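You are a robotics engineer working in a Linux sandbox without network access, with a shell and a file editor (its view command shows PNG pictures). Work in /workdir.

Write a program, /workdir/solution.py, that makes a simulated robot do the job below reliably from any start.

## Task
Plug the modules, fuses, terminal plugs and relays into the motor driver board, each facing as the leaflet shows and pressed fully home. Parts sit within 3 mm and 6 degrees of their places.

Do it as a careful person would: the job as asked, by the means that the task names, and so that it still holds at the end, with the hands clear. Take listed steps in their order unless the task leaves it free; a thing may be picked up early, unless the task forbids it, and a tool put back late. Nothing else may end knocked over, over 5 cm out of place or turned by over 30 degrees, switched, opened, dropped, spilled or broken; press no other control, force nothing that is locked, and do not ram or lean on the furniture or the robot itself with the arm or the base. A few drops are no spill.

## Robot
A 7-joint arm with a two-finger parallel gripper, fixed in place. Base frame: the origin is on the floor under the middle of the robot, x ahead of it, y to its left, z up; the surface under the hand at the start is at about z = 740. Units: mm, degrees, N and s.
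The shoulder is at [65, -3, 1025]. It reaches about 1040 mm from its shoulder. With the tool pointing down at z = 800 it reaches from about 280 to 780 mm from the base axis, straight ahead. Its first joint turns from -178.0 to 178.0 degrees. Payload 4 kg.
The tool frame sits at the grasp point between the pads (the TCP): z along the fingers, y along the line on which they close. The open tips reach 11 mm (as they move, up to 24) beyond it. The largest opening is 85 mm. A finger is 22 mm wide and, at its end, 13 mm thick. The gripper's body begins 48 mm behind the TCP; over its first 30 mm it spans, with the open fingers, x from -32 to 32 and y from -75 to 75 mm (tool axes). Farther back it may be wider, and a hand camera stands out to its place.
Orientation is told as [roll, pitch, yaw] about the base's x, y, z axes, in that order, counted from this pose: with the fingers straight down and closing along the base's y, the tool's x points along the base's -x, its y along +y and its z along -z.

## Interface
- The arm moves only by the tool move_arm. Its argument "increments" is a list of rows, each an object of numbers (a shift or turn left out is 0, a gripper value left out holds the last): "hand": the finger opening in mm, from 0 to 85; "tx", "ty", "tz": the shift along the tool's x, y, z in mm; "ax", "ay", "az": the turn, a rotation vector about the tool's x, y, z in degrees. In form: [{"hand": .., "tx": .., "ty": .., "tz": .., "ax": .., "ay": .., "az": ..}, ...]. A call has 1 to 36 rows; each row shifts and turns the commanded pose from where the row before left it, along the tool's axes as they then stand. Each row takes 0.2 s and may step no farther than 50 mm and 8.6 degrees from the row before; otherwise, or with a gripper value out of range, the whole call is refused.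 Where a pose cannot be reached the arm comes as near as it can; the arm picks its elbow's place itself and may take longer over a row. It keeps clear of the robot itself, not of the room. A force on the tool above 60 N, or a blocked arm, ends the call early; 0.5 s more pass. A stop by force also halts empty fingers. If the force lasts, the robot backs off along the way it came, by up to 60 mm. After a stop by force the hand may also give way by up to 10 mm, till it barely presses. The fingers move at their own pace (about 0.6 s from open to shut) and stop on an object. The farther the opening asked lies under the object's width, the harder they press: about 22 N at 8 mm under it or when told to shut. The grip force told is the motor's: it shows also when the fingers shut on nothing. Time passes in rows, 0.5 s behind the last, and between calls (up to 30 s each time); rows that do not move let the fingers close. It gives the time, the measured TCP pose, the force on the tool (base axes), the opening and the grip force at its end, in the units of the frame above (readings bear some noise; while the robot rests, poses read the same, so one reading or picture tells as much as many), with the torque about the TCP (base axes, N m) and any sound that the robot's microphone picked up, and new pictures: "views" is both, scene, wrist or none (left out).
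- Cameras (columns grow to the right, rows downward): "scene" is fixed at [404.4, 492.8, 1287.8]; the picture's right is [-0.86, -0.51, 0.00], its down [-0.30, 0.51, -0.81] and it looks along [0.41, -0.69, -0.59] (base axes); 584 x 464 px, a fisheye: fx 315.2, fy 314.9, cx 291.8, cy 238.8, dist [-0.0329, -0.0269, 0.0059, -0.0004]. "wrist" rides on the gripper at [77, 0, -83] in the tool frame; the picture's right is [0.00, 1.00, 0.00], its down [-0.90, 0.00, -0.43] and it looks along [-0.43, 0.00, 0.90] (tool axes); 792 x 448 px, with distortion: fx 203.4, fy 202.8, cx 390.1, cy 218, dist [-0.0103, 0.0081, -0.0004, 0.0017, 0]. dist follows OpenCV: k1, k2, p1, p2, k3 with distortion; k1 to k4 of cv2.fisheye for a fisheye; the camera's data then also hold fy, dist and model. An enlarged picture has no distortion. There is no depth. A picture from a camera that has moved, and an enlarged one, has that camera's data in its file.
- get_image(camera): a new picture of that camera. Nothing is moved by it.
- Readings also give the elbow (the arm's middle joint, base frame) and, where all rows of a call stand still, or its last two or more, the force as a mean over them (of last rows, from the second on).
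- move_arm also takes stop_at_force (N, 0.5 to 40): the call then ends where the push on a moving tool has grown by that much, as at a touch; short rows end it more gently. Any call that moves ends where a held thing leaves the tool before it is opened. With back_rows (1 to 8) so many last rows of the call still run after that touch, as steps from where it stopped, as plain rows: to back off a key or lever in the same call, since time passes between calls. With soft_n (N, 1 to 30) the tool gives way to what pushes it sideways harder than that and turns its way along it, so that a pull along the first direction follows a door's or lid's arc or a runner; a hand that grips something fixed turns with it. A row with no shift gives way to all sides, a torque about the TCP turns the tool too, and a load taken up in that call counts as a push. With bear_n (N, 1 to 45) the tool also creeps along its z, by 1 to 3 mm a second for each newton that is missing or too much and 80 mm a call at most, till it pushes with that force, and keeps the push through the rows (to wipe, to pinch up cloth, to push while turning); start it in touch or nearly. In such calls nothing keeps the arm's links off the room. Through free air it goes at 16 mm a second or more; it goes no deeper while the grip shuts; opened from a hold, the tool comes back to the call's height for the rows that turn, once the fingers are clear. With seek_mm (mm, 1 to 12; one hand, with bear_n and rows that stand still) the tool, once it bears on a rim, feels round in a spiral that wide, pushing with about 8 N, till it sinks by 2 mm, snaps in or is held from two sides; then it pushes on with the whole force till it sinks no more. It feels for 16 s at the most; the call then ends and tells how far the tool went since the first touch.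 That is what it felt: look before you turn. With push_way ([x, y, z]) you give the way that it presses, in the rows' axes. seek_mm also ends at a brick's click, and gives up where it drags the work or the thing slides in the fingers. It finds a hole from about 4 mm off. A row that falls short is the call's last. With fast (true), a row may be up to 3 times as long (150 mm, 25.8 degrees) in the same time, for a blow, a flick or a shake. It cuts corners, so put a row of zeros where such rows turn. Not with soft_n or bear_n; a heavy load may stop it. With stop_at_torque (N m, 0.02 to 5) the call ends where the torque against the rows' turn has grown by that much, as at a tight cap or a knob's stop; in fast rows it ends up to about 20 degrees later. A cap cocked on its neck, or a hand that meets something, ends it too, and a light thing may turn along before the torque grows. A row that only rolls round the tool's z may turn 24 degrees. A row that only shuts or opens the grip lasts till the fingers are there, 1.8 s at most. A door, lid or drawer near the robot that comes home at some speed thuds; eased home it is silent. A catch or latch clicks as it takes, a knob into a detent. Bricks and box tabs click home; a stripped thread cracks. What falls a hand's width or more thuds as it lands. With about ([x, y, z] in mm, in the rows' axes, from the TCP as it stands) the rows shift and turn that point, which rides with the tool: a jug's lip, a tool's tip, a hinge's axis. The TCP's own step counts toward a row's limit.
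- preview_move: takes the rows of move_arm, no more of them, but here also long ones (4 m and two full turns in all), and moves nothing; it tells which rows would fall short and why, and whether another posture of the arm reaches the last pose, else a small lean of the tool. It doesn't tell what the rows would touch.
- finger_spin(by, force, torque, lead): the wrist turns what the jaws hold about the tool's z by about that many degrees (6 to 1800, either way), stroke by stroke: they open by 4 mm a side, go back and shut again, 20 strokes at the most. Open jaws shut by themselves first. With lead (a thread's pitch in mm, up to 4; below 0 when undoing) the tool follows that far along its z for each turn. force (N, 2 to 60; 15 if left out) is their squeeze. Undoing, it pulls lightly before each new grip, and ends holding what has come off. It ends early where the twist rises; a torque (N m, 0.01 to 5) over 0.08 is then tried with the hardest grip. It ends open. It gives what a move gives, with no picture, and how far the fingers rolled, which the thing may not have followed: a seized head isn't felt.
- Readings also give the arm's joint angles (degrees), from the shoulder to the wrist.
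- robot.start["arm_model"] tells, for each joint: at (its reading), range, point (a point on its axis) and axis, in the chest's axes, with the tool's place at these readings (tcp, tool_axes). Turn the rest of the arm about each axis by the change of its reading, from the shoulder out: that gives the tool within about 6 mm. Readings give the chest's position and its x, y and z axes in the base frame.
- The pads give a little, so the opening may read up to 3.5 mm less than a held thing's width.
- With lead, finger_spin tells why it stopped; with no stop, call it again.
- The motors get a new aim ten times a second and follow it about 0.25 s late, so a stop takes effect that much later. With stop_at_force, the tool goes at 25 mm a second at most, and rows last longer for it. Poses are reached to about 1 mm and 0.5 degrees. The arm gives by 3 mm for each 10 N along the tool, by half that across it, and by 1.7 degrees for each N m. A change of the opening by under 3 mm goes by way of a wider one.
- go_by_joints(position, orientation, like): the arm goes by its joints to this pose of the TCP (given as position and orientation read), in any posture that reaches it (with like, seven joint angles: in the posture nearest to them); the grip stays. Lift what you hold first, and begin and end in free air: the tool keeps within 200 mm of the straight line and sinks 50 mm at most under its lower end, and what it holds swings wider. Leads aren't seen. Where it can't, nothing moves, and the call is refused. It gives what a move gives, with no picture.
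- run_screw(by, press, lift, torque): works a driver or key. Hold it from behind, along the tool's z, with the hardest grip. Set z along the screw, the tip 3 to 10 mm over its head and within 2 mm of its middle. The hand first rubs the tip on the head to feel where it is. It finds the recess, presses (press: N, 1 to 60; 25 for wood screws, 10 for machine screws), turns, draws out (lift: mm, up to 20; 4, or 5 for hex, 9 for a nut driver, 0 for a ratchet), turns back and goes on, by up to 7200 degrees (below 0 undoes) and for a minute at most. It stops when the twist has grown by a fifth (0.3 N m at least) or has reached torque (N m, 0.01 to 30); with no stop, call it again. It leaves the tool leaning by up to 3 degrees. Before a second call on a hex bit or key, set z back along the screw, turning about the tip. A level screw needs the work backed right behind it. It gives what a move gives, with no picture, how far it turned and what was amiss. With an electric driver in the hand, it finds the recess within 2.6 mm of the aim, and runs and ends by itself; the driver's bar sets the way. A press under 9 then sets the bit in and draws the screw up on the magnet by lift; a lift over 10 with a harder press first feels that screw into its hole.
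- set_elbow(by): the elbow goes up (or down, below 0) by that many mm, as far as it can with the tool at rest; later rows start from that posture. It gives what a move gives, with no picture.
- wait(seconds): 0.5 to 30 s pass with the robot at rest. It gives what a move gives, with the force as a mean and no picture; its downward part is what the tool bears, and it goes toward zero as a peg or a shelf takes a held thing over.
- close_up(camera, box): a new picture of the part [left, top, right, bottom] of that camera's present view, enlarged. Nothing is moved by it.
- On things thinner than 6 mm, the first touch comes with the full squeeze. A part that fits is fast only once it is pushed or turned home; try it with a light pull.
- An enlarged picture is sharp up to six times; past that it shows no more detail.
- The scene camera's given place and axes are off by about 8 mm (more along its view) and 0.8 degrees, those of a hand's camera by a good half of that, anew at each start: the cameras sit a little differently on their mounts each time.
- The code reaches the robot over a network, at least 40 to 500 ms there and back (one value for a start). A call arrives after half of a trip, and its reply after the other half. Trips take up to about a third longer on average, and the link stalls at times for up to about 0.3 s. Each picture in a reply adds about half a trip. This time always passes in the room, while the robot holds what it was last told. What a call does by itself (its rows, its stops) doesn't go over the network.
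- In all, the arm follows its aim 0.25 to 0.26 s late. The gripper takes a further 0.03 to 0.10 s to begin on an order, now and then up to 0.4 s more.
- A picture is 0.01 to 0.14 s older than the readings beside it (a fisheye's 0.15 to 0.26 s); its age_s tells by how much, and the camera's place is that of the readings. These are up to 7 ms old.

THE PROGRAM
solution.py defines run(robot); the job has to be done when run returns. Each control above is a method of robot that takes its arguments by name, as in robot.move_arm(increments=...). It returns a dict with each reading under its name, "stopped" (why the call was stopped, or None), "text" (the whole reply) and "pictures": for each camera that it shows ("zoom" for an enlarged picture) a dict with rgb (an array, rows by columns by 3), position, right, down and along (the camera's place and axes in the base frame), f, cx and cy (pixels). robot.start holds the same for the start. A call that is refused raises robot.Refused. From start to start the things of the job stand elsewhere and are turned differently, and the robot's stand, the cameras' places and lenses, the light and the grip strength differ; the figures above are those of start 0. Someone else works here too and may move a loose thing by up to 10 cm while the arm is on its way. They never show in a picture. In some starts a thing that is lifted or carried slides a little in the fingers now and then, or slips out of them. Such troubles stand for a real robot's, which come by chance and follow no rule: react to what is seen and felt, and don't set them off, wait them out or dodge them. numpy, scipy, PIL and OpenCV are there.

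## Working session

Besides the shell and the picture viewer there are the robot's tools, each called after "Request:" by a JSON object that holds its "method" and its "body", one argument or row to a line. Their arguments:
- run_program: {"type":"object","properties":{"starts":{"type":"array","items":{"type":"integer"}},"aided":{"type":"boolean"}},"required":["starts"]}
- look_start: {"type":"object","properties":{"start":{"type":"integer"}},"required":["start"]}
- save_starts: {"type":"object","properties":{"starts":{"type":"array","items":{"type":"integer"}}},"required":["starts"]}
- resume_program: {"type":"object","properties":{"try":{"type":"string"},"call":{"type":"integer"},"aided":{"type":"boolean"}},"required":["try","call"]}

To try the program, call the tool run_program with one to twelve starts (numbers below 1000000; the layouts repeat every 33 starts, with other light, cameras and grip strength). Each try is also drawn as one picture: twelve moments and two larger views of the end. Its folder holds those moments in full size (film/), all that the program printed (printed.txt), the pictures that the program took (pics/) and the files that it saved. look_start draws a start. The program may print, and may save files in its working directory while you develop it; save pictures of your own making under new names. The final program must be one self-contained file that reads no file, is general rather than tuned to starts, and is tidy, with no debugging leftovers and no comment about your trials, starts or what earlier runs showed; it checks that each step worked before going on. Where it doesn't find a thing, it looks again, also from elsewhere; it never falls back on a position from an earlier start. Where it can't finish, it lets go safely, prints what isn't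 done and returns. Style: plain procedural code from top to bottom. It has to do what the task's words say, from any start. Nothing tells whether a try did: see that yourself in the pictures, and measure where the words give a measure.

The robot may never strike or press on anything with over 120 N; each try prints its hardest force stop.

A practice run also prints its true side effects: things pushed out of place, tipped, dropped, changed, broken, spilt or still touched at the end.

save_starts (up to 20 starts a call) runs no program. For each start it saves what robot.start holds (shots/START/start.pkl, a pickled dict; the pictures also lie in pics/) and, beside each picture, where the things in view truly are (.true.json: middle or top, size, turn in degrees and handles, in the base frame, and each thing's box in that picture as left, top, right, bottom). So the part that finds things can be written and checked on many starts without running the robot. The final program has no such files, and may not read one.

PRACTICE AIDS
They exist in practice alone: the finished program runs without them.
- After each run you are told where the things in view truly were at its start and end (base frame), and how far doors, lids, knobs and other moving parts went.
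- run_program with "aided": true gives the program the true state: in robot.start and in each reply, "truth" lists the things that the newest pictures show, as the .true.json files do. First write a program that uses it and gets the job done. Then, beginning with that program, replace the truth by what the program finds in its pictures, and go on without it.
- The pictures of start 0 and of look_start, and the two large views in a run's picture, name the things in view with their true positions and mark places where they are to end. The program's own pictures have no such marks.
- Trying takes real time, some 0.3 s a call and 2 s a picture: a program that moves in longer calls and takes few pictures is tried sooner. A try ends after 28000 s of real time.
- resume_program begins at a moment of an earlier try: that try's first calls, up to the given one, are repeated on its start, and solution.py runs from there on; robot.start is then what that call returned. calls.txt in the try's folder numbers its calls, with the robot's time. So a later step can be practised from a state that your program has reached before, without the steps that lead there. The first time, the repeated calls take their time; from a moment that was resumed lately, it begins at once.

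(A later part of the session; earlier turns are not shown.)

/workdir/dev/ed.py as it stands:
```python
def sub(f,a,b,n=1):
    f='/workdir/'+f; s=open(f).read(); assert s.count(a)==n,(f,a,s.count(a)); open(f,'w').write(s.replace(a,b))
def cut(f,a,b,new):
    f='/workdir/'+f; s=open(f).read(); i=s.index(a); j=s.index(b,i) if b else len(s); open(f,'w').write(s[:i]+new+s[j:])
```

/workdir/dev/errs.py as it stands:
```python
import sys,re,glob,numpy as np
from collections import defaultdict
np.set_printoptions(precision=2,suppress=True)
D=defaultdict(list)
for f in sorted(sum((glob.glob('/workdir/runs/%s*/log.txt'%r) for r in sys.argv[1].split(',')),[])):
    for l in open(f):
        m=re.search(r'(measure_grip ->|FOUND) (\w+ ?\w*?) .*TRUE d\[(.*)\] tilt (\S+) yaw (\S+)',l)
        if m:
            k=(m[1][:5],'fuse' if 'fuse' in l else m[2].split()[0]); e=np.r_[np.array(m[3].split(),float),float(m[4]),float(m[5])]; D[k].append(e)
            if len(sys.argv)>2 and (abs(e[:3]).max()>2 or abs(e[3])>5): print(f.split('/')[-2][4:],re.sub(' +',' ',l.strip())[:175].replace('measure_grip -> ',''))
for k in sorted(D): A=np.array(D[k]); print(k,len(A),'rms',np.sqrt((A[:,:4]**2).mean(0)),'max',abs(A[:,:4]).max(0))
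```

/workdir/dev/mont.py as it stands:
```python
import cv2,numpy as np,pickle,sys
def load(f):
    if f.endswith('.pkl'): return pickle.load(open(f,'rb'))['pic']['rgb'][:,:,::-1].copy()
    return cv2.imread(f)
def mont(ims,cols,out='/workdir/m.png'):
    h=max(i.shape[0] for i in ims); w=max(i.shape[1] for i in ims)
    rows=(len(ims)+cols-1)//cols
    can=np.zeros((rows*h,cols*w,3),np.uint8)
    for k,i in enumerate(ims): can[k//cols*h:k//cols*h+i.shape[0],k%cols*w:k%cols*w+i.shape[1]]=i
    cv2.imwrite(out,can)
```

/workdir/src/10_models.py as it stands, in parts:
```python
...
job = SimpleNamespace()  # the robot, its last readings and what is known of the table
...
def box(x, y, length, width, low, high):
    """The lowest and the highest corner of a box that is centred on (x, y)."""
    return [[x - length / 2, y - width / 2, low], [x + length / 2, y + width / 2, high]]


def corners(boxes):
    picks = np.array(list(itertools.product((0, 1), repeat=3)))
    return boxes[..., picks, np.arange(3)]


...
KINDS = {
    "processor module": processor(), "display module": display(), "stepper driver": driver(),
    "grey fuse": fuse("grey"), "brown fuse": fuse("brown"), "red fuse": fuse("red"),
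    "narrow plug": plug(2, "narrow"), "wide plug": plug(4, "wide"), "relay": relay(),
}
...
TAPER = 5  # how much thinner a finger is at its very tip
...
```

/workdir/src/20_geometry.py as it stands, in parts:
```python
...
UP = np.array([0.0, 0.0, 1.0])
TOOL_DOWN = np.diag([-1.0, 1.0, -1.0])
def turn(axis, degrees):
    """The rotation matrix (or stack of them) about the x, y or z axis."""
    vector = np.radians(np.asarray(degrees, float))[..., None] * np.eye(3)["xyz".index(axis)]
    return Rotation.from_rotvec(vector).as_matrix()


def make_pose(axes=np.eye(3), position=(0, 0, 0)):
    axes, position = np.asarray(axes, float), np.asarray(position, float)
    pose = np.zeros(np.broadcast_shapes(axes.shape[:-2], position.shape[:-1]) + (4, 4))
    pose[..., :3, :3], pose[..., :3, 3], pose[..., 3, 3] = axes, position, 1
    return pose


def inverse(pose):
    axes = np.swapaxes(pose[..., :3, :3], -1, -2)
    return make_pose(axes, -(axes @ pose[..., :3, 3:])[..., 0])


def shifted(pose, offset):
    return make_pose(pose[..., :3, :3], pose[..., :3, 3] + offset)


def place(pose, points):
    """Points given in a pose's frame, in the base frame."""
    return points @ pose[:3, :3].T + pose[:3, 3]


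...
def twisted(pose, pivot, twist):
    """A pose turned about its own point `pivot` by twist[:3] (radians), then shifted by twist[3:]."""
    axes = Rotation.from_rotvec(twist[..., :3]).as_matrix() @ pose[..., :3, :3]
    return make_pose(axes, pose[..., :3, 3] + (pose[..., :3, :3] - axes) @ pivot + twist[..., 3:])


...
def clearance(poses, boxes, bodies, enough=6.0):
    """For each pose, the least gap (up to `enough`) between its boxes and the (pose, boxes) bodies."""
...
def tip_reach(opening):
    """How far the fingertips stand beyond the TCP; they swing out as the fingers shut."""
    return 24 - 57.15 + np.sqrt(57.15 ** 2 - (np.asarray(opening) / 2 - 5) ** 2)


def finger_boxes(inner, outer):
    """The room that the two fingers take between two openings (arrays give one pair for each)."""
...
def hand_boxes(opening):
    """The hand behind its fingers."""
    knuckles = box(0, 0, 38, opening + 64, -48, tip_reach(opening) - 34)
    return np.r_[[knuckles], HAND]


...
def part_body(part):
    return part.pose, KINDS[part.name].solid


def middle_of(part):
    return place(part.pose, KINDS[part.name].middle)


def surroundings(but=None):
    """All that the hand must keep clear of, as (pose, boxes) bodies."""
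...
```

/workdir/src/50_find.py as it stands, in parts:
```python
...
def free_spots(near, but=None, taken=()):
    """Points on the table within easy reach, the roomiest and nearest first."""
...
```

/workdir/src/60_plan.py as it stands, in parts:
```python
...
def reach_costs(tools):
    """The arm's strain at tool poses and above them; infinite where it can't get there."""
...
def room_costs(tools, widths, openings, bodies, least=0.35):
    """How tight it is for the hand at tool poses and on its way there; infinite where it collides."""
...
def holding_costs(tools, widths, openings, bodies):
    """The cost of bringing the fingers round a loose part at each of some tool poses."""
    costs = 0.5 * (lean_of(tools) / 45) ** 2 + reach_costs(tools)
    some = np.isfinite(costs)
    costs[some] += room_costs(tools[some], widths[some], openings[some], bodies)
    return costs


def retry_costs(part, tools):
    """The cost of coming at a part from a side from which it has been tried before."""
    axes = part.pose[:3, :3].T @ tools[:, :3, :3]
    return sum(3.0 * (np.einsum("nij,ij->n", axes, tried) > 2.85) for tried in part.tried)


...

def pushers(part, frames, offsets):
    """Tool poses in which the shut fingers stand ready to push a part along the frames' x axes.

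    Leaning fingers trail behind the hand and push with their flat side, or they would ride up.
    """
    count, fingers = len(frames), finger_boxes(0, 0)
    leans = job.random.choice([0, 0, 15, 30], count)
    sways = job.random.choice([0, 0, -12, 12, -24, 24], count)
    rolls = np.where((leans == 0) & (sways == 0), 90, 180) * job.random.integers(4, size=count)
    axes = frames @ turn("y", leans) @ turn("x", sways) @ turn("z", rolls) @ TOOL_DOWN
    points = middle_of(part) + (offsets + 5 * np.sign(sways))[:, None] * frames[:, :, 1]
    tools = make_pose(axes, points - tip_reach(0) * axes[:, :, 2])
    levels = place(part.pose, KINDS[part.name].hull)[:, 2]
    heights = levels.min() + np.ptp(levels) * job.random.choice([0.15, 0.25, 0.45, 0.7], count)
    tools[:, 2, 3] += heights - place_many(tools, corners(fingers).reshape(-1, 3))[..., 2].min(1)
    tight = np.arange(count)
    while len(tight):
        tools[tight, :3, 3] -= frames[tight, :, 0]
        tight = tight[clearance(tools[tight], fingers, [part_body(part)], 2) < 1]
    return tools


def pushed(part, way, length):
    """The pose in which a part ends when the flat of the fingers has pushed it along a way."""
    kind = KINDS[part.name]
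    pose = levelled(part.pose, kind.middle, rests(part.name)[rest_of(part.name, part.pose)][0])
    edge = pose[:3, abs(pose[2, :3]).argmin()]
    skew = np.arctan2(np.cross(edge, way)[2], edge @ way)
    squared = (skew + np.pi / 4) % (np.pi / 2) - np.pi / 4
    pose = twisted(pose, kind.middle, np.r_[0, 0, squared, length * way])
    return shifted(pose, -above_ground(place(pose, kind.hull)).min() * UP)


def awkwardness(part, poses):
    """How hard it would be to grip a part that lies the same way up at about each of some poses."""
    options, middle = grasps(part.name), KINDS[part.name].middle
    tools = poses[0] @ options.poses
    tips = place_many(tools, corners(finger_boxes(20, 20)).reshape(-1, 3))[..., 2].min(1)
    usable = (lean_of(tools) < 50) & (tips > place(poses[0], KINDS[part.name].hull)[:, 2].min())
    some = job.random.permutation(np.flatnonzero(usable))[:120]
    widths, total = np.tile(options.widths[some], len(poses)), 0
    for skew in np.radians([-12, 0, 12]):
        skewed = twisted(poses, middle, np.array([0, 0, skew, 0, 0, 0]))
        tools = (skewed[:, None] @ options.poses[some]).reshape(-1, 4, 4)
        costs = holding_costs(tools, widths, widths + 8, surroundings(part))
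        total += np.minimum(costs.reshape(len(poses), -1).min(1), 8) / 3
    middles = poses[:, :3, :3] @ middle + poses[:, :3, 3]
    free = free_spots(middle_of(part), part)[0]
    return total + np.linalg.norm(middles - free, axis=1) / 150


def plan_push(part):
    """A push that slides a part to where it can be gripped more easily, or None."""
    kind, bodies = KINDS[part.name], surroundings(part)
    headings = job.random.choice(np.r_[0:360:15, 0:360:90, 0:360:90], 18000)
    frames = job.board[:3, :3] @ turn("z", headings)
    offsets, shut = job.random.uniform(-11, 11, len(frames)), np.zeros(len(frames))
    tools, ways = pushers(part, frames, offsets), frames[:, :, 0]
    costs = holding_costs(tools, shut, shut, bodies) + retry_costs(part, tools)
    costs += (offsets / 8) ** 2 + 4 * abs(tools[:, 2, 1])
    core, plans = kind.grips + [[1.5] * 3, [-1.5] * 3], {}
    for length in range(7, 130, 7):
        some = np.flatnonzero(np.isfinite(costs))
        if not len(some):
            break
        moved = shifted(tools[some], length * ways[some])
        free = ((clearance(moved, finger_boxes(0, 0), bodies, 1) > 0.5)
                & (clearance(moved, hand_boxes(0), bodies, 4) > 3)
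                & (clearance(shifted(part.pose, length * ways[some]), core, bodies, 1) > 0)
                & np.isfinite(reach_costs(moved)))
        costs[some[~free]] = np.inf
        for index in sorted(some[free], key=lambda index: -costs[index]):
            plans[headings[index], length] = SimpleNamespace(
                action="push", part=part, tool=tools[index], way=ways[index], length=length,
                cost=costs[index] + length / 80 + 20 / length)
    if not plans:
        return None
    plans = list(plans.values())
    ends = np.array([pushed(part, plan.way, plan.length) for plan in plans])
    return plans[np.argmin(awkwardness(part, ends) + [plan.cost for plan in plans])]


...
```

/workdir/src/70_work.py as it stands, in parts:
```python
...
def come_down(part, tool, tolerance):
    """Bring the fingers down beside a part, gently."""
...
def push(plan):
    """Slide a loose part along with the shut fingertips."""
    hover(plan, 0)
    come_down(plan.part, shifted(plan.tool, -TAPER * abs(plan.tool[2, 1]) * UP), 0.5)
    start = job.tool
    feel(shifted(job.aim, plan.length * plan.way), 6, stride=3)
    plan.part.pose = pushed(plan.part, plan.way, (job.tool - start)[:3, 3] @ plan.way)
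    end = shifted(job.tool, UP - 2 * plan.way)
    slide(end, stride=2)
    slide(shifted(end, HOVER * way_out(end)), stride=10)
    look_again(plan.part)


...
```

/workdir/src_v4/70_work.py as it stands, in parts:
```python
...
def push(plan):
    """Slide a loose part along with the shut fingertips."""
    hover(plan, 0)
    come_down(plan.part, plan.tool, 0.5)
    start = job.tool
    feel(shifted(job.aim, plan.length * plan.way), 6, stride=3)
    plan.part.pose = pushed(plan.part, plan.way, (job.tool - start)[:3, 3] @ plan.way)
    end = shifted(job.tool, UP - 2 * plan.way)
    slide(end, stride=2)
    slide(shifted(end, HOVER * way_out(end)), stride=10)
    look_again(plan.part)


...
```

```bash
cd /workdir; grep -E "TOUCH|PUSHED" runs/023_start0/log.txt | cut -c1-220; echo; awk '/=== MOTOR 1/,/=== MOTOR 3/' runs/025_start17/log.txt | cut -c1-200; echo;  awk '/=== MOTOR 2/,/=== 12 V/' runs/025_start11/log.txt | cut -c1-200;  awk '/=== RELAY 3/,/review/' runs/025_start11/log.txt | cut -c1-200; awk '/=== RELAY 3/,/review/' runs/025_start19/log.txt | cut -c1-200
```

```text
  63.8  TOUCH 0 0 [ 2.6  -1.3  -0.04] [-0.3, -0.5, -0.6] 0.0
  72.5  TOUCH -30 0 [-0.06  0.1  -0.05] [0.2, -1.1, 0.8] 0.0
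  84.6  TOUCH 30 90 [-0.17  0.7  -2.45] [0.5, -0.5, 0.0] 0.0
  93.6  TOUCH 15 90 [ 0.3   0.   -1.29] [0.8, 0.4, 0.8] 0.0
 103.0  TOUCH -30 90 [ 0.67  0.6  -2.45] [0.2, 0.2, 0.7] 0.0
 139.3  PUSHED 180 0 0 1.3 z.way 0.00 moved [-15.    0.2   0. ] [ 0.  0. -0.] z-0.5 [0. 0. 0.] z0.4 [ 2. -1.  2.] z0.5 [2. 0. 2.] z0.7
 166.5  PUSHED 0 0 90 1.3 z.way 0.00 moved [22.   0.2  0. ] [-0. -1.  0.] z0.6 [-0. -1.  0.] z-0.2 [ 0. -0. -0.] z0.3 [-1.  1.  2.] z0.2
 210.8  PUSHED 180 -30 0 1.3 z.way -0.50 moved [-15.2   0.5  -0. ] [-1. -1.  0.] z0.3 [ 1. -0.  2.] z0.4 [ 1. -0.  2.] z1.4 [ 0. -0.  1.] z0.6
 239.6  PUSHED 180 -15 90 1.0 z.way -0.26 moved [-1.1  0.6  0. ] [-1.  0.  0.] z0.0 [ 0. -1.  2.] z0.3 [ 2. -1.  3.] z1.3 [3. 1. 4.] z1.8

 905.6  fill === MOTOR 1
 905.6   plan_grip -> #14 wide plug [621.5   3.7 746.9] tilt 51 yaw -158 cost 4.0  w20 o29 lean 28/23 tried 0
 914.6    shift_seen -> [-0.11  0.04  0.  ] v86 agree 0.92
 921.5    edge_to -> err [-0.3  0.1 -0.6] Fz 0.1
 926.2    measure_grip -> wide plug v87 agree 0.88 match 2.6 lead 409 r[0. 8. 1.] t[-0.6  0.4  0.4] open 20.5 SLID TRUE d[-0.1  0.5 -0.5] tilt +8 yaw -1
 926.2   plug_in -> FALSE
 936.2    measure_grip -> wide plug v88 agree 0.93 match 2.0 lead 361 r[-0. -0.  0.] t[-0.3  0.2 -0.3] open 20.5  TRUE d[-1.2  0.7  0.7] tilt -8 yaw -2
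 957.3     search_pose -> narrow plug [421.4 -83.3 746.2] tilt 88 yaw -162 v[89, 90] agree 0.27 match 2.65 lead 22 merit 875
 957.3     search_pose -> wide plug [421.9 -83.9 747.3] tilt 90 yaw -118 v[89, 90] agree 0.71 match 2.57 lead 209 merit 1294
 957.3    inspect -> FOUND wide plug [421.9 -83.9 747.3] tilt 90 yaw -118 lead 209 TRUE d[-0.1 -0.9  0.3] tilt -0 yaw -0
 957.3   put_aside -> wide plug [433.2 -90.  751.2] tilt 0 yaw -120
 957.3   plan_grip -> #15 wide plug [421.9 -83.9 747.3] tilt 90 yaw -118 cost 10.4 ASIDE w20 o29 lean 7/82 tried 1
 969.7    shift_seen -> [-0.09  0.08 -0.  ] v91 agree 0.79
 979.0    edge_to -> err [ 0.2  0.5 -0.4] Fz -1.2
 983.8    measure_grip -> wide plug v92 agree 0.87 match 1.8 lead 165 r[ 1. -3.  0.] t[-0.4  0.3  0.1] open 20.5 SLID TRUE d[-0.2 -0.2 -0.5] tilt -3 yaw -0
 993.3    measure_grip -> wide plug v93 agree 0.80 match 2.3 lead 262 r[-1.  3. -1.] t[-0.1  0.1  0.2] open 20.5 SLID TRUE d[ 0.3  0.7 -0.1] tilt -1 yaw +0
1015.7     search_pose -> narrow plug [432.8 -91.  747.7] tilt 90 yaw -114 v[94, 95] agree 0.43 match 2.71 lead 26 merit 928
1015.7     search_pose -> wide plug [432.7 -91.2 746.6] tilt 51 yaw 160 v[94, 95] agree 0.75 match 2.77 lead 244 merit 1403
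1015.7    inspect -> FOUND wide plug [432.7 -91.2 746.6] tilt 51 yaw 160 lead 244 TRUE d[-0.3 -0.2 -0.4] tilt +0 yaw -0
1015.7   put_aside -> wide plug [433.3 -89.9 747. ] tilt 54 yaw 160
1015.7   plan_grip -> #16 wide plug [ 765.2 -128.7  750.4] tilt 0 yaw 171 cost 2.1  w14 o23 lean 7/7 tried 0
1031.7    shift_seen -> [-0.16  0.08  0.  ] v96 agree 0.90
1039.9    edge_to -> err [-0.1  0.1  0.5] Fz 0.1
1044.7    measure_grip -> wide plug v97 agree 0.86 match 1.4 lead 143 r[ 0. -2. -0.] t[ 0.1  0.6 -0.7] open 14.1 SLID TRUE d[-0.7 -0.6  0.2] tilt +1 yaw -1
1053.7    measure_grip -> wide plug v98 agree 0.82 match 0.2 lead 121 r[-0. -1. -1.] t[ 0.1 -0.  -0.5] open 14.1 SLID TRUE d[ 0.1 -0.8  0.1] tilt +0 yaw +1
1060.6    edge_to -> err [ 0.7 -0.1  0.1] Fz -0.9
1069.2    push_in -> True snap True off [ 0.3 -0.6  0.3] | 7.4:2 6.5:5 5.7:9 4.2:10 3.7:13 0.3:11
1075.2   looks_home -> ok wide plug v[99] agree 0.97 match 0.8 lead 117 d [ 0.1 -0.4  0.3] ang 0.9
1075.2  fill === MOTOR 2
1075.2   plan_grip -> #17 wide plug [839.9 314.3 750.5] tilt 0 yaw -163 cost 11.2  w14 o23 lean 60/60 tried 0
1081.9    shift_seen -> [-0.2  -0.24 -0.  ] v100 agree 1.00
1090.2    edge_to -> err [-0.4  0.5  0.1] Fz 0.3
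1094.9    measure_grip -> wide plug v101 agree 0.93 match 2.2 lead 151 r[1. 1. 0.] t[-1.   0.2  0.5] open 13.8 SLID TRUE d[-0.5 -0.4  0.4] tilt +1 yaw +1
1101.9    travel -> JOINTS [-44.  93. -87.  96.  46.  45.  60.] model [-16.  55. -15.  97. -60.  56. 143.] previews refused 0
1103.2    measure_grip -> wide plug v102 agree 0.88 match 0.7 lead 136 r[-2. -0. -1.] t[-0.6 -0.4  0.1] open 13.8 SLID TRUE d[-0.6  0.  -0.6] tilt -0 yaw -0
1111.9    edge_to -> err [ 0.4  0.2 -0.2] Fz 0.3
1127.5    push_in -> False snap False off [-0.1 -3.3 -5.1] | 6.8:1 5.7:3 5.2:6 4.0:8 2.2:10 0.3:11 -1.9:11 -2.2:14 -3.0:19 -3.7:20 -5.1:22
1131.1    measure_grip -> wide plug v103 agree 0.73 match 0.3 lead -1 r[-1. -5.  0.] t[ 3.6  0.1 -1.5] open 13.8 SLID TRUE d[-0.1 -0.4 -2.3] tilt -10 yaw -1
1138.8    edge_to -> err [-0.2 -0.1  0.4] Fz 0.3
1143.1    push_in -> False snap False off [-0.1 -0.4  1.6] | 6.4:-0 3.8:-1 1.6:2
1146.2    measure_grip -> wide plug v104 agree 0.70 match 0.4 lead -6 r[-0.  2. -1.] t[-0.3  0.2  0.1] open 13.8 SLID TRUE d[-0.3 -0.3 -2.2] tilt -18 yaw -1
1155.6    edge_to -> err [ 0.2  0.2 -0.6] Fz 0.0
1160.0    push_in -> False snap False off [0.2 0.1 1. ] | 6.1:-1 3.9:0 1.0:0
1163.0    measure_grip -> wide plug v105 agree 0.67 match 0.4 lead 13 r[-0. -0.  0.] t[0.3 0.  0.1] open 13.8  TRUE d[-0.6 -0.9 -2.8] tilt -19 yaw -0
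1171.8    edge_to -> err [-0.2 -0.  -0.7] Fz -0.1
1186.1    push_in -> True snap False off [ 0.1 -2.7 -1.1] | 6.5:-0 4.2:1 2.1:4 1.7:6 0.7:9 -0.6:10 -0.8:13 -0.9:18 -1.0:22 -1.1:27
1187.3    measure_grip -> wide plug v106 agree 0.90 match 0.2 lead 56 r[-0.  1.  0.] t[ 0.9 -0.1 -0.3] open 13.8 SLID TRUE d[ 0.1 -0.8 -3.5] tilt -22 yaw -0
1204.9    search_pose -> wide plug [555.1 229.7 770.9] tilt 25 yaw -89 v[107, 108] agree 0.94 match 0.72 lead 91 merit 428
1204.9   make_sure -> False
1217.7    search_pose -> processor module [538.8 247.2 778.6] tilt 45 yaw -100 v[109, 110] agree 0.32 match -0.01 lead 1 merit 82
1217.7    search_pose -> display module [543.9 241.1 785. ] tilt 96 yaw 68 v[109, 110] agree 0.17 match -1.20 lead 11 merit -480
1217.7    search_pose -> grey fuse [539.7 234.8 779.3] tilt 63 yaw 81 v[109, 110] agree 0.26 match 1.69 lead 23 merit 371
1217.7    search_pose -> narrow plug [554.  228.7 774.5] tilt 106 yaw -56 v[109, 110] agree 0.38 match 1.15 lead 18 merit 347
1217.7    search_pose -> wide plug [555.  229.9 770.8] tilt 24 yaw -89 v[109, 110] agree 0.73 match 1.02 lead 122 merit 494
1217.7   inspect -> FOUND wide plug [555.  229.9 770.8] tilt 24 yaw -89 lead 122 TRUE d[-0.  -0.1 -0.2] tilt -1 yaw +0
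1217.7   plan_grip -> #18 wide plug [555.  229.9 770.8] tilt 24 yaw -89 cost 2.3  w14 o23 lean 17/7 tried 1
1250.1    travel -> JOINTS [-19.  60. -68.  91.  50.  56.  34.] model [ 15.  39.   0.  92. -23.  45.  91.] previews refused 0
1250.1    shift_seen -> [ 0.25 -0.04  0.  ] v111 agree 0.78
1258.1    edge_to -> err [-0.2 -0.1  0.1] Fz -0.5
1262.9    measure_grip -> wide plug v112 agree 0.72 match 0.8 lead 161 r[-1.  1. -2.] t[-0.  -0.   0.2] open 14.1 SLID TRUE d[ 0.3 -0.8  0.5] tilt +0 yaw +3
1270.8    measure_grip -> wide plug v113 agree 0.56 match 0.9 lead 72 r[ 0. -0.  2.] t[-0.2  0.1 -0.7] open 14.1 SLID TRUE d[0.2 0.1 0.3] tilt -2 yaw -0
1278.7    edge_to -> err [ 0.3 -0.1  0.4] Fz 0.2
1287.3    push_in -> True snap True off [0.5 0.1 0.4] | 7.4:2 6.6:4 5.6:6 4.9:10 4.1:12 0.4:11
1292.9   looks_home -> ok wide plug v[114] agree 0.91 match 0.8 lead 105 d [0.7 0.2 0.1] ang 0.9
1292.9  fill === MOTOR 3

 967.7  fill === MOTOR 2
 967.7   plan_grip -> #14 wide plug [725.   84.8 750.2] tilt 0 yaw 92 cost 4.1  w20 o29 lean 30/30 tried 0
 975.8    shift_seen -> [0.28 0.04 0.  ] v117 agree 0.97
 985.4    edge_to -> err [-0.   0.1 -0.4] Fz 0.3
 989.5    measure_grip -> wide plug v118 agree 0.85 match 0.0 lead 75 r[ 0.  6. -1.] t[-0.5 -0.1 -0.5] open 20.3 SLID TRUE d[0.9 0.4 0.9] tilt +7 yaw +0
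1000.0    measure_grip -> wide plug v119 agree 0.93 match 2.0 lead 286 r[1. 1. 0.] t[0.4 0.1 0.6] open 20.3 SLID TRUE d[-0.2  0.   0.3] tilt -5 yaw -1
1000.0   plug_in -> FALSE
1006.2    measure_grip -> wide plug v120 agree 0.88 match 2.0 lead 308 r[-2. -0.  1.] t[-0.6 -0.1 -0.6] open 20.3 SLID TRUE d[-0.6  0.3  0.9] tilt -5 yaw -0
1023.9     search_pose -> narrow plug [420.4  75.9 745.2] tilt 90 yaw 113 v[121, 122] agree 0.28 match 2.39 lead 16 merit 810
1023.9     search_pose -> wide plug [420.2  77.5 747. ] tilt 90 yaw -100 v[121, 122] agree 0.81 match 2.42 lead 234 merit 1310
1023.9    inspect -> FOUND wide plug [420.2  77.5 747. ] tilt 90 yaw -100 lead 234 TRUE d[ 0.2 -0.5  0. ] tilt +0 yaw -0
1023.9   put_aside -> wide plug [433.7  75.  751.4] tilt 0 yaw -100
1023.9   plan_grip -> #15 wide plug [420.2  77.5 747. ] tilt 90 yaw -100 cost 10.4 ASIDE w20 o29 lean 8/82 tried 1
1034.6    shift_seen -> [-0.12  0.1  -0.  ] v123 agree 0.89
1041.2    edge_to -> err [ 0.6  0.3 -0.2] Fz -0.3
1045.2    measure_grip -> wide plug v124 agree 0.80 match 1.8 lead 157 r[-1. -3. -0.] t[-0.4  0.1  0.3] open 20.6 SLID TRUE d[-0.4  0.2 -0.8] tilt -3 yaw +0
1055.5    measure_grip -> wide plug v125 agree 0.91 match 2.0 lead 196 r[-1. -0. -1.] t[-0.3  0.   0. ] open 20.6 SLID TRUE d[ 0.1  0.6 -0.3] tilt -4 yaw +1
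1072.8     search_pose -> narrow plug [434.5  75.5 744.3] tilt 96 yaw -81 v[126, 127] agree 0.26 match 2.74 lead 1 merit 921
1072.8     search_pose -> wide plug [433.6  75.3 746.9] tilt 54 yaw -160 v[126, 127] agree 0.63 match 2.80 lead 242 merit 1444
1072.8    inspect -> FOUND wide plug [433.6  75.3 746.9] tilt 54 yaw -160 lead 242 TRUE d[-0.4  0.3 -0.1] tilt +3 yaw +1
1072.8   put_aside -> wide plug [433.1  77.2 747. ] tilt 55 yaw -160
1072.8   plan_grip -> #16 wide plug [433.6  75.3 746.9] tilt 54 yaw -160 cost 4.8  w20 o29 lean 47/8 tried 2
1092.7    shift_seen -> [-0.04  0.   -0.  ] v128 agree 0.94
1101.4    edge_to -> err [-0.2 -0.2 -0.6] Fz -0.1
1105.6    measure_grip -> wide plug v129 agree 0.79 match 2.4 lead 442 r[ 1. -4.  1.] t[-1.   0.1  1.2] open 20.6 SLID TRUE d[-0.  -0.1 -2. ] tilt -3 yaw +0
1114.6    measure_grip -> wide plug v130 agree 0.94 match 1.2 lead 401 r[ 0.  0. -0.] t[ 0.   0.1 -0. ] open 20.6  TRUE d[-1.4 -0.8 -1.7] tilt -2 yaw -1
1121.7    edge_to -> err [-0.1 -0.1  0.3] Fz 0.1
1128.8    push_in -> False snap False off [1.3 1.  6.3] | 6.7:1 6.5:6 6.4:8 6.3:12 6.4:15 6.3:21
1132.0    measure_grip -> wide plug v131 agree 0.93 match 1.2 lead 345 r[1. 0. 0.] t[0.  0.3 0. ] open 20.6 SLID TRUE d[-1.  -0.5 -1.1] tilt -3 yaw -1
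1140.0    edge_to -> err [ 0.4 -0.1  0.5] Fz -1.2
1147.1    push_in -> True snap True off [-1.6 -0.  -1. ] | 6.4:3 5.3:3 4.4:8 3.4:10 2.4:12 -1.0:11
1151.9   looks_home -> ok wide plug v[132] agree 0.79 match 1.2 lead 282 d [-0.5  0.5  0.2] ang 0.7
1151.9  fill === MOTOR 3
1151.9   plan_grip -> #17 wide plug [ 865.5 -273.   750.2] tilt 0 yaw 119 cost 10.6 ASIDE w20 o29 lean 45/45 tried 0
1162.9    shift_seen -> [0.44 0.16 0.  ] v133 agree 0.81
1169.7    edge_to -> err [-0.6  0.4 -0.4] Fz -0.9
1173.8    measure_grip -> wide plug v134 agree 0.97 match 1.1 lead 171 r[-3.  1. -2.] t[-0.1 -0.2 -0. ] open 20.2 SLID TRUE d[-0.3  0.   0.6] tilt +1 yaw +3
1185.0    measure_grip -> wide plug v135 agree 0.97 match 2.5 lead 268 r[-0.  0.  0.] t[0.3 0.1 0.4] open 20.2  TRUE d[0.1 0.4 0.3] tilt +1 yaw +1
1203.7     search_pose -> narrow plug [ 509.4 -418.1  747. ] tilt 90 yaw 28 v[136, 137] agree 0.52 match 2.56 lead 0 merit 840
1203.7     search_pose -> wide plug [ 507.3 -418.5  746.9] tilt 54 yaw 119 v[136, 137] agree 0.89 match 2.76 lead 158 merit 1350
1203.7    inspect -> FOUND wide plug [ 507.3 -418.5  746.9] tilt 54 yaw 119 lead 158 TRUE d[ 0.3  0.5 -0.1] tilt +3 yaw -0
1203.7   put_aside -> wide plug [ 507.  -417.9  747.3] tilt 54 yaw 120
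1203.7   plan_grip -> #18 wide plug [ 507.3 -418.5  746.9] tilt 54 yaw 119 cost 3.5  w20 o29 lean 32/22 tried 1
1219.8    shift_seen -> [0.03 0.02 0.  ] v138 agree 0.73
1227.4    edge_to -> err [-0.   0.1 -0.1] Fz -0.4
1231.5    measure_grip -> wide plug v139 agree 0.87 match 2.4 lead 493 r[-1. -5. -0.] t[-2.1  0.1  1.7] open 20.4 SLID TRUE d[ 0.9  0.3 -2.7] tilt -2 yaw -0
1242.3    measure_grip -> wide plug v140 agree 0.86 match 1.6 lead 331 r[ 0.  0. -0.] t[0.1 0.3 0.2] open 20.4  TRUE d[-2.7  0.1 -0.9] tilt -2 yaw -0
1251.5    edge_to -> err [-0.7  0.3  0.4] Fz -0.6
1257.5    push_in -> False snap False off [-0.2  0.5  6.1] | 6.4:1 6.0:4 5.9:9 6.1:14 6.1:17
1260.4    measure_grip -> wide plug v141 agree 0.84 match 1.7 lead 364 r[-0. -0.  0.] t[-0.1 -0.  -0.1] open 20.4  TRUE d[-2.   0.3 -1.5] tilt -1 yaw +0
1268.8    edge_to -> err [ 0.4  0.2 -0.5] Fz -0.3
1274.8    push_in -> False snap False off [0.9 0.2 6.3] | 6.7:0 6.6:2 6.5:9 6.4:11 6.3:16
1277.7    measure_grip -> wide plug v142 agree 0.85 match 1.6 lead 344 r[-0. -3.  0.] t[-0.1  0.2 -0.2] open 20.4 SLID TRUE d[-2.  -0.2 -0.7] tilt +2 yaw +0
1287.0    edge_to -> err [0.  0.6 0.5] Fz -0.9
1294.1    push_in -> True snap True off [-0.4 -0.2 -0.8] | 6.2:1 5.5:4 4.6:8 3.5:8 2.7:10 -0.8:9
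1299.0   looks_home -> ok wide plug v[143] agree 0.97 match 1.0 lead 338 d [-0.3 -0.   0.4] ang 0.5
1299.0  fill === 12 V IN
1460.8  fill === RELAY 3
1460.8   plan_grip -> #22 relay [473.1 172.2 761.1] tilt 0 yaw -121 cost 1.2  w28 o37 lean 0/0 tried 0
1468.1    shift_seen -> [0.01 0.02 0.  ] v156 agree 0.90
1474.9    edge_to -> err [0.  0.2 0.5] Fz 0.5
1479.2    measure_grip -> relay v157 agree 0.56 match 1.7 lead 171 r[ 0. -2.  0.] t[ 0.3 -0.  -0.4] open 27.9 SLID TRUE d[0.1 0.8 0.5] tilt +2 yaw -1
1487.9    measure_grip -> relay v158 agree 0.62 match 1.3 lead 305 r[ 1.  9. -0.] t[-0.  -0.4 -2.4] open 27.9 SLID TRUE d[-0.6  0.5  3.2] tilt +6 yaw +0
1497.5    edge_to -> err [-0.8  0.4  0.1] Fz -0.4
1503.5    push_in -> False snap False off [-0.7  0.6  9.4] | 9.5:6 9.5:10 9.4:12 9.4:15 9.4:21
1506.6    measure_grip -> relay v159 agree 0.63 match 1.1 lead 265 r[0. 0. 0.] t[ 0.1 -0.1 -0.1] open 27.9  TRUE d[-0.7  0.9  2.7] tilt -6 yaw -0
1515.9    edge_to -> err [-0.4  0.9 -0. ] Fz 0.4
1520.7    push_in -> False snap False off [-0.8  1.3  9.3] | 9.4:7 9.3:12 9.3:13 9.3:18
1523.8    measure_grip -> relay v160 agree 0.59 match 1.1 lead 350 r[-0.  2. -0.] t[ 0.2 -0.2 -0.1] open 27.9 SLID TRUE d[-1.2  0.5  3.4] tilt -5 yaw +0
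1532.7    measure_grip -> relay v161 agree 0.53 match 1.1 lead 266 r[ 0. -0.  1.] t[ 0.1 -0.1 -0.7] open 27.9 SLID TRUE d[-1.2  1.4  4.4] tilt -9 yaw -1
1542.0    measure_grip -> relay v162 agree 0.56 match 1.1 lead 323 r[ 0.  4. -1.] t[1.  0.  3.2] open 27.9 SLID TRUE d[-0.2  1.6  0.5] tilt -6 yaw +1
1551.4    edge_to -> err [-0.4 -0.4  0.1] Fz -0.1
1558.5    push_in -> False snap False off [ 1.9 -0.6  8.3] | 8.7:5 8.7:6 8.6:9 8.6:14 8.6:15 8.3:20
1561.8    measure_grip -> relay v163 agree 0.58 match 1.0 lead 331 r[-1. -5.  1.] t[-0.7 -0.2 -2.6] open 27.9 SLID TRUE d[-1.3  1.7  3.8] tilt -7 yaw +0
1570.7    edge_to -> err [0.  0.4 0.3] Fz 0.5
1575.5    push_in -> False snap False off [-0.2  0.6  9.6] | 9.7:5 9.7:9 9.6:12 9.6:15
1578.6    measure_grip -> relay v164 agree 0.62 match 1.1 lead 315 r[-0. -0. -0.] t[-0.4 -0.2 -0.4] open 27.9  TRUE d[-0.4  1.5  3.4] tilt -7 yaw -0
1588.2    measure_grip -> relay v165 agree 0.67 match 1.2 lead 404 r[-1. -4. -0.] t[ 0.4  0.2 -0.5] open 27.9 SLID TRUE d[-1.2  2.2  4. ] tilt -3 yaw +0
1597.3    edge_to -> err [-0.4 -0.   0.3] Fz 3.3
1603.3    push_in -> True snap True off [-0.8 -0.4  4.4] | 9.4:4 8.9:5 7.7:9 7.1:11 4.4:11
1608.1   looks_home -> ok relay v[166] agree 0.62 match 2.7 lead 937 d [0.2 0.  0.1] ang 2.1
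1608.1  review 
1289.2  fill === RELAY 3
1289.2   plan_grip -> #20 relay [702.2 165.3 754.2] tilt 91 yaw 179 cost 9.6 ASIDE w28 o37 lean 55/38 tried 0
1289.2    travel SETBACK there is no free way for the arm short 0
1289.2   get_free 
1301.6   inspect -> NOTHING at [702. 165. 754.]
1301.6   search_for ('relay', array([702.19, 165.33, 754.2 ]))
1311.5      search_pose -> brown fuse [730.7 144.6 743.6] tilt 126 yaw 12 v[128, 129] agree 0.18 match 2.01 lead 44 merit 630
1311.5      search_pose -> relay [738.7 138.2 750.7] tilt 90 yaw 141 v[128, 129] agree 0.73 match 2.52 lead 131 merit 3455
1311.5     inspect -> FOUND relay [738.7 138.2 750.7] tilt 90 yaw 141 lead 131 TRUE d[-0.3  0.2 -0.3] tilt +0 yaw +36
1311.5    follow_up -> missing {}
1311.5   plan_grip -> #21 relay [738.7 138.2 750.7] tilt 90 yaw 141 cost 8.6 ASIDE w28 o37 lean 0/90 tried 1
1329.2    shift_seen -> [ 0.06 -0.19  0.  ] v130 agree 0.72
1336.5    edge_to -> err [ 0.4 -0.4  0.6] Fz 0.5
1341.0    measure_grip -> relay v131 agree 0.66 match 1.9 lead 30 r[-0. -0.  0.] t[-0.4 -0.4 -0.2] open 27.7  TRUE d[-0.2  0.5  0.4] tilt +0 yaw -48
1356.2    measure_grip -> relay v132 agree 0.71 match 2.1 lead 8 r[ 0.  1. -0.] t[-0.3  0.2  0.2] open 27.7 SLID TRUE d[-0.1  0.3 -0.8] tilt +1 yaw -128
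1380.6     search_pose -> brown fuse [432.1 199.6 759.9] tilt 87 yaw -132 v[133, 134] agree 0.26 match 1.91 lead 86 merit 573
1380.6     search_pose -> relay [433.9 191.7 750.7] tilt 90 yaw 143 v[133, 134] agree 0.75 match 2.45 lead 164 merit 3679
1380.6    inspect -> FOUND relay [433.9 191.7 750.7] tilt 90 yaw 143 lead 164 TRUE d[-1.1  0.7 -0.3] tilt +0 yaw +4
1380.6   put_aside -> relay [434.2 191.9 750.8] tilt 90 yaw -7
1380.6   plan_grip -> #22 relay [433.9 191.7 750.7] tilt 90 yaw 143 cost 5.9  w28 o37 lean 45/45 tried 2
1399.6    shift_seen -> [-0.04  0.26  0.  ] v135 agree 0.78
1407.2    edge_to -> err [-0.7  0.2 -0. ] Fz -0.3
1411.6    measure_grip -> relay v136 agree 0.83 match 1.1 lead 445 r[ 0. -1. -0.] t[-0.5  0.  -0.5] open 27.7  TRUE d[-0.4  0.   0.4] tilt +1 yaw -20
1425.1    measure_grip -> relay v137 agree 0.88 match 2.5 lead 1272 r[0. 1. 0.] t[-0.2  0.4 -0.2] open 27.7  TRUE d[ 0.  -0.1 -0.8] tilt +1 yaw -0
1437.4    edge_to -> err [-0.3 -0.7  0.2] Fz 0.0
1446.4    push_in -> True snap True off [ 0.  -0.5 -0.3] | 6.9:1 5.4:5 5.1:7 4.9:10 3.1:12 2.7:15 -0.3:17
1451.4   looks_home -> ok relay v[138] agree 0.98 match 2.8 lead 1321 d [ 0.  -0.1  0.2] ang 1.2
1451.4  review 
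```

```bash
cd /workdir/dev; export OMP_NUM_THREADS=1; cat > t15.py <<'E'
from lib import *
f='/workdir/runs/025_start16/plan14.pkl'
for k,x in pickle.load(open(f,'rb')).items(): setattr(job,k,x)
job.held=None
p=[p for p in job.loose if p.name=='grey fuse'][0]; p.tried=[]
for seed in range(3):
    job.random=np.random.default_rng(seed)
    q=plan_push(p); print(q.way,q.length,q.cost,q.tool[2,:3])
    F=make_pose(np.c_[q.way,np.cross(UP,q.way),UP],np.r_[middle_of(p)[:2],job.table])
    t=shifted(q.tool,-TAPER*abs(q.tool[2,1])*UP)
    print(' tip corners',place(inverse(F)@t,corners(np.array(box(0,0,22,16,24,24))))[::2].round(1).tolist())
    print(' fuse',place(inverse(F)@p.pose,corners(KINDS[p.name].grips[0])).round(1).tolist())
E
python3 t15.py; python3 errs.py 025
```

```text
[-1.  0.  0.] 28 5.230508669311002 [-0.5  -0.35 -0.79]
 tip corners [[-9.0, 4.2, 18.8], [-12.3, -10.4, 13.1], [10.1, 4.2, 7.8], [6.8, -10.4, 2.1]]
 fuse [[-7.6, 6.2, 4.0], [2.7, 12.9, 4.6], [-7.5, 6.3, -0.0], [2.9, 13.0, 0.6], [2.5, -9.5, 4.0], [12.8, -2.8, 4.6], [2.7, -9.4, -0.0], [13.0, -2.7, 0.6]]
[-1.  0.  0.] 28 5.083369379703085 [-0.5  -0.35 -0.79]
 tip corners [[-9.0, 4.8, 20.1], [-12.3, -9.8, 14.4], [10.1, 4.8, 9.1], [6.8, -9.8, 3.4]]
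 fuse [[-7.6, 6.2, 4.0], [2.7, 12.9, 4.6], [-7.5, 6.3, -0.0], [2.9, 13.0, 0.6], [2.5, -9.5, 4.0], [12.8, -2.8, 4.6], [2.7, -9.4, -0.0], [13.0, -2.7, 0.6]]
[0. 1. 0.] 28 4.947713518402182 [-0.26  0.39 -0.88]
 tip corners [[-12.5, -7.6, 9.1], [-10.8, -22.3, 15.4], [8.7, -7.6, 3.4], [10.4, -22.3, 9.7]]
 fuse [[-6.2, -7.6, 4.0], [-12.9, 2.7, 4.6], [-6.3, -7.5, -0.0], [-13.0, 2.9, 0.6], [9.5, 2.5, 4.0], [2.8, 12.8, 4.6], [9.4, 2.7, -0.0], [2.7, 13.0, 0.6]]
('FOUND', 'display') 9 rms [0.43 0.38 0.27 0.67] max [0.8 0.6 0.5 2. ]
('FOUND', 'fuse') 32 rms [0.44 0.34 0.29 0.47] max [1.  0.6 0.6 2. ]
('FOUND', 'narrow') 5 rms [0.4  0.42 0.24 0.  ] max [0.6 0.8 0.4 0. ]
('FOUND', 'processor') 4 rms [0.4  0.34 0.18 0.  ] max [0.7 0.6 0.3 0. ]
('FOUND', 'relay') 19 rms [0.43 0.38 0.24 0.  ] max [1.1 0.8 0.6 0. ]
('FOUND', 'stepper') 20 rms [0.34 0.32 0.34 0.55] max [0.8 0.5 0.7 1. ]
('FOUND', 'wide') 21 rms [0.41 0.38 0.23 1.05] max [1.  0.9 0.5 3. ]
('measu', 'display') 18 rms [0.32 0.39 0.39 0.53] max [0.6 0.9 0.9 1. ]
('measu', 'fuse') 32 rms [0.56 0.46 0.64 1.5 ] max [1.4 1.2 1.4 5. ]
('measu', 'narrow') 6 rms [0.37 0.51 0.39 2.68] max [0.5 0.6 0.6 5. ]
('measu', 'processor') 8 rms [0.37 0.57 0.49 0.35] max [0.6 1.  1.1 1. ]
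('measu', 'relay') 31 rms [0.55 0.82 1.78 3.31] max [1.3 2.2 4.4 9. ]
('measu', 'stepper') 36 rms [0.38 0.47 0.59 1.38] max [0.9 1.  1.3 4. ]
('measu', 'wide') 40 rms [0.83 0.46 1.2  6.49] max [ 2.7  0.9  3.5 22. ]
```

```bash
cd /workdir/dev; export OMP_NUM_THREADS=1; cat > /tmp/e5.py <<'E'
import sys; sys.path.insert(0,'/workdir/dev')
from ed import *
cut('src/60_plan.py','def pushers(','def pushed(','''def pushers(part, frames):
    """Tool poses in which the shut fingers stand ready to push a part along the frames' x axes.

    Leaning fingers trail behind the hand and push with their flat side, or they would ride up.
    Also gives how unsure each push is: the fingertip should meet the part low and in its middle.
    """
    count, kind = len(frames), KINDS[part.name]
    leans = job.random.choice([0, 0, 15, 30], count)
    sways = job.random.choice([0, 0, -12, 12, -24, 24], count)
    rolls = np.where((leans == 0) & (sways == 0), 90, 180) * job.random.integers(4, size=count)
    axes = frames @ turn("y", leans) @ turn("x", sways) @ turn("z", rolls) @ TOOL_DOWN
    tip = finger_boxes(0, -2 * TAPER)
    tip[:, 0, 2] = 0
    lowest = -np.sign(axes[:, 2].round(2)) * tip[0, 1]
    offsets, levels = job.random.uniform(-9, 9, count), place(part.pose, kind.hull)[:, 2]
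    points = middle_of(part) + offsets[:, None] * frames[:, :, 1]
    points[:, 2] = levels.min() + np.ptp(levels) * job.random.choice([0.15, 0.25, 0.45], count)
    tools = make_pose(axes, points - np.einsum("nij,nj->ni", axes, lowest))
    bites = -clearance(tools, tip, [(part.pose, kind.grips)])
    doubts = np.where(bites > 2, 5 / np.maximum(bites, 2) + (offsets / 5) ** 2, np.inf)
    tight = np.arange(count)
    while len(tight):
        tools[tight, :3, 3] -= frames[tight, :, 0]
        tight = tight[clearance(tools[tight], finger_boxes(0, 0), [part_body(part)], 2) < 1]
    return tools, doubts + 4 * abs(axes[:, 2, 1])


''')
cut('src/60_plan.py','    offsets, shut = job.random.uniform(-11','    core, plans =','''    (starts, costs), ways, shut = pushers(part, frames), frames[:, :, 0], np.zeros(len(frames))
    tools = shifted(starts, TAPER * abs(starts[:, 2, 1:2]) * UP)  # where the untapered fingers fit
    costs += holding_costs(tools, shut, shut, bodies) + retry_costs(part, tools)
''')
sub('src/60_plan.py','action="push", part=part, tool=tools[index]','action="push", part=part, tool=starts[index]')
sub('src/70_work.py','come_down(plan.part, shifted(plan.tool, -TAPER * abs(plan.tool[2, 1]) * UP), 0.5)','come_down(plan.part, plan.tool, 0.5)')
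cut('src/60_plan.py','    widths, total = np.tile(options.widths[some]','def plan_push','''    middles = poses[:, :3, :3] @ middle + poses[:, :3, 3]
    distances = np.linalg.norm(middles - free_spots(middle_of(part), part)[0], axis=1)
    widths, total = np.tile(options.widths[some], len(poses)), distances / 150
    for skew in np.radians([-12, 0, 12]):
        skewed = twisted(poses, middle, np.array([0, 0, skew, 0, 0, 0]))
        tools = (skewed[:, None] @ options.poses[some]).reshape(-1, 4, 4)
        costs = holding_costs(tools, widths, widths + 8, surroundings(part))
        total += np.minimum(costs.reshape(len(poses), -1).min(1), 8 + distances / 30) / 3
    return total


''')
E
python3 /tmp/e5.py; python3 - <<'E'
from lib import *
print(finger_boxes(0,-10), tip_reach(0))
E
sed -i 's/t=shifted(q.tool.*/t=q.tool/' t15.py; time python3 t15.py; cat q3.py
```

```text
[[[-11.     0.   -14.88]
  [ 11.     8.    23.78]]

 [[-11.    -8.   -14.88]
  [ 11.    -0.    23.78]]] 23.780857186590822
[-0.26 -0.97  0.  ] 28 4.853185253237022 [ 0.    0.41 -0.91]
 tip corners [[-13.0, -1.1, 1.1], [-13.0, 13.5, 7.6], [-35.0, -1.1, 1.1], [-35.0, 13.5, 7.6]]
 fuse [[4.0, 9.0, 4.0], [13.1, 0.7, 4.6], [4.2, 8.8, -0.0], [13.3, 0.6, 0.6], [-8.5, -4.9, 4.0], [0.6, -13.1, 4.6], [-8.4, -5.0, -0.0], [0.7, -13.3, 0.6]]
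[-0.26 -0.97  0.  ] 28 4.761928656716446 [ 0.    0.41 -0.91]
 tip corners [[-13.0, -0.2, 0.6], [-13.0, 14.4, 7.1], [-35.0, -0.2, 0.6], [-35.0, 14.4, 7.1]]
 fuse [[4.0, 9.0, 4.0], [13.1, 0.7, 4.6], [4.2, 8.8, -0.0], [13.3, 0.6, 0.6], [-8.5, -4.9, 4.0], [0.6, -13.1, 4.6], [-8.4, -5.0, -0.0], [0.7, -13.3, 0.6]]
[-0.26 -0.97  0.  ] 28 4.764412809385034 [ 0.    0.41 -0.91]
 tip corners [[-13.0, 0.3, 0.6], [-13.0, 14.9, 7.1], [-35.0, 0.3, 0.6], [-35.0, 14.9, 7.1]]
 fuse [[4.0, 9.0, 4.0], [13.1, 0.7, 4.6], [4.2, 8.8, -0.0], [13.3, 0.6, 0.6], [-8.5, -4.9, 4.0], [0.6, -13.1, 4.6], [-8.4, -5.0, -0.0], [0.7, -13.3, 0.6]]
from lib import *
# in-hand views: expected (cyan) and what the current measure_grip gives (red)
def remeasure(run,n):
    import lib
    v=loadstate(run,n); p=job.held; paint_backdrop(v,p); g=p.first_grip; lib.view_of=lambda part:v
    f=measure_grip(p); return v,p,g,f
if __name__=='__main__':
  ims=[]
  for a in sys.argv[1:]:
    run,n=a.split(':'); v,p,g,f=remeasure(run,int(n))
    raw=overlay(v,p.name,f.pose,up=2,size=(390,300),col=(0,0,255))
    im=overlay(v,p.name,job.tool@g,up=2); im=overlay(v,p.name,f.pose,up=2,size=(390,300),col=(0,0,255),im=im)
    d=difference(g,p.grip,KINDS[p.name].middle)
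    cv2.putText(im,'%s a%.2f r%s'%(a[4:],f.agreement,np.degrees(d[:3]).round()),(2,14),0,.5,(255,255,255),1); ims.append(im)
  while len(ims)%4: ims.append(0*ims[0])
  cv2.imwrite('/workdir/m.png',np.vstack([np.hstack(ims[i:i+4]) for i in range(0,len(ims),4)]))
real	0m11.216s
user	0m10.229s
sys	0m0.983s
```

```bash
cd /workdir/dev; export OMP_NUM_THREADS=1; cat > t16.py <<'E'
from lib import *
import lib
f='/workdir/runs/025_start16/plan14.pkl'
for k,x in pickle.load(open(f,'rb')).items(): setattr(job,k,x)
job.held=None
p=[p for p in job.loose if p.name=='grey fuse'][0]; p.tried=[]
job.random=np.random.default_rng(0)
aw=lib.awkwardness
def spy(part,poses):
    r=aw(part,poses); import inspect as I
    plans=sys._getframe(1).f_locals['plans']
    for q,a in zip(plans,r): print(q.way[:2],q.length,'%.1f %.1f'%(q.cost,a),q.tool[2,:3])
    return r
lib.awkwardness=spy
plan_push(p)
E
sed -i 's/import inspect as I/pass/' t16.py; python3 t16.py
```

```text
[-0.71 -0.71] 7 7.2 23.9 [ 0.26  0.39 -0.88]
[-0.26 -0.97] 7 6.7 24.0 [ 0.    0.41 -0.91]
[-0.5  -0.87] 7 7.5 23.9 [-0.26 -0.39 -0.88]
[-0. -1.] 7 6.6 24.1 [ 0.    0.41 -0.91]
[-0.26 -0.97] 14 5.4 24.1 [ 0.    0.41 -0.91]
[-0.26 -0.97] 21 5.0 24.2 [ 0.    0.41 -0.91]
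[-0.26 -0.97] 28 4.9 24.3 [ 0.    0.41 -0.91]
```

```bash
cd /workdir/dev; export OMP_NUM_THREADS=1; cat > t17.py <<'E'
from lib import *
import lib
f='/workdir/runs/025_start16/plan14.pkl'
for k,x in pickle.load(open(f,'rb')).items(): setattr(job,k,x)
job.held=None
p=[p for p in job.loose if p.name=='grey fuse'][0]; p.tried=[]
job.random=np.random.default_rng(0)
H=job.random.choice(np.r_[0:360:15],60000); frames=job.board[:3,:3]@turn('z',H)
st,c=pushers(p,frames); tools=shifted(st,TAPER*abs(st[:,2,1:2])*UP); sh=np.zeros(len(H))
r=np.isfinite(reach_costs(tools)); B=surroundings(p)
hand=clearance(tools,hand_boxes(0),B,20); fing=clearance(tools,finger_boxes(0,0),B,3); rc=np.isfinite(room_costs(tools,sh,sh,B))
for h in range(0,360,15):
    m=(H==h)&r; b=m&np.isfinite(c)
    if m.any(): print(frames[m][0,:2,0],m.sum(),b.sum(),'hand max %.1f'%hand[m].max(),'%.1f'%(hand[b].max() if b.any() else -99),'fing',(fing[b]>.35).sum(),'room',(rc&b).sum(), tools[m][hand[m].argmax()][2,:3])
E
python3 t17.py
```

```text
[-0. -1.] 552 354 hand max 16.5 16.5 fing 354 room 74 [ 0.    0.41 -0.91]
[ 0.26 -0.97] 378 219 hand max 2.4 -0.8 fing 219 room 0 [ 0.    0.41 -0.91]
[ 0.5  -0.87] 369 215 hand max -5.2 -10.0 fing 215 room 0 [ 0.    0.41 -0.91]
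[ 0.71 -0.71] 271 180 hand max -14.7 -15.7 fing 180 room 0 [ 0.    0.41 -0.91]
[ 0.87 -0.5 ] 208 159 hand max -21.7 -22.2 fing 159 room 0 [ 0.    0.41 -0.91]
[ 0.97 -0.26] 198 168 hand max -30.0 -30.0 fing 168 room 0 [ 0.    0.41 -0.91]
[0.71 0.71] 152 152 hand max -0.9 -0.9 fing 152 room 0 [ 0.   -0.41 -0.91]
[0.5  0.87] 217 204 hand max -4.1 -4.1 fing 204 room 0 [ 0.    0.41 -0.91]
[0.26 0.97] 262 228 hand max -0.7 -0.7 fing 228 room 0 [-0.26  0.39 -0.88]
[0. 1.] 362 271 hand max -1.3 -5.3 fing 271 room 0 [-0.26  0.39 -0.88]
[-0.26  0.97] 446 276 hand max -1.5 -5.5 fing 276 room 0 [-0.5   0.35 -0.79]
[-0.5   0.87] 602 331 hand max 2.3 2.3 fing 331 room 0 [-0.5   0.18 -0.85]
[-0.71  0.71] 602 312 hand max -9.8 -13.9 fing 312 room 0 [ 0.5  -0.18 -0.85]
[-0.87  0.5 ] 629 408 hand max -13.4 -13.6 fing 408 room 0 [ 0.5  -0.   -0.87]
[-0.97  0.26] 720 489 hand max -11.4 -12.0 fing 489 room 0 [ 0.5   0.18 -0.85]
[-1.  0.] 621 437 hand max 0.9 -6.4 fing 437 room 0 [-0.5  -0.35 -0.79]
[-0.97 -0.26] 665 449 hand max -5.4 -5.4 fing 449 room 0 [ 0.5   0.35 -0.79]
[-0.87 -0.5 ] 738 472 hand max 8.0 7.8 fing 472 room 19 [ 0.26  0.39 -0.88]
[-0.71 -0.71] 693 456 hand max 12.5 12.5 fing 456 room 59 [-0.26 -0.39 -0.88]
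[-0.5  -0.87] 602 380 hand max 12.4 12.4 fing 380 room 53 [ 0.26  0.39 -0.88]
[-0.26 -0.97] 613 412 hand max 20.0 20.0 fing 412 room 189 [ 0.    0.41 -0.91]
```

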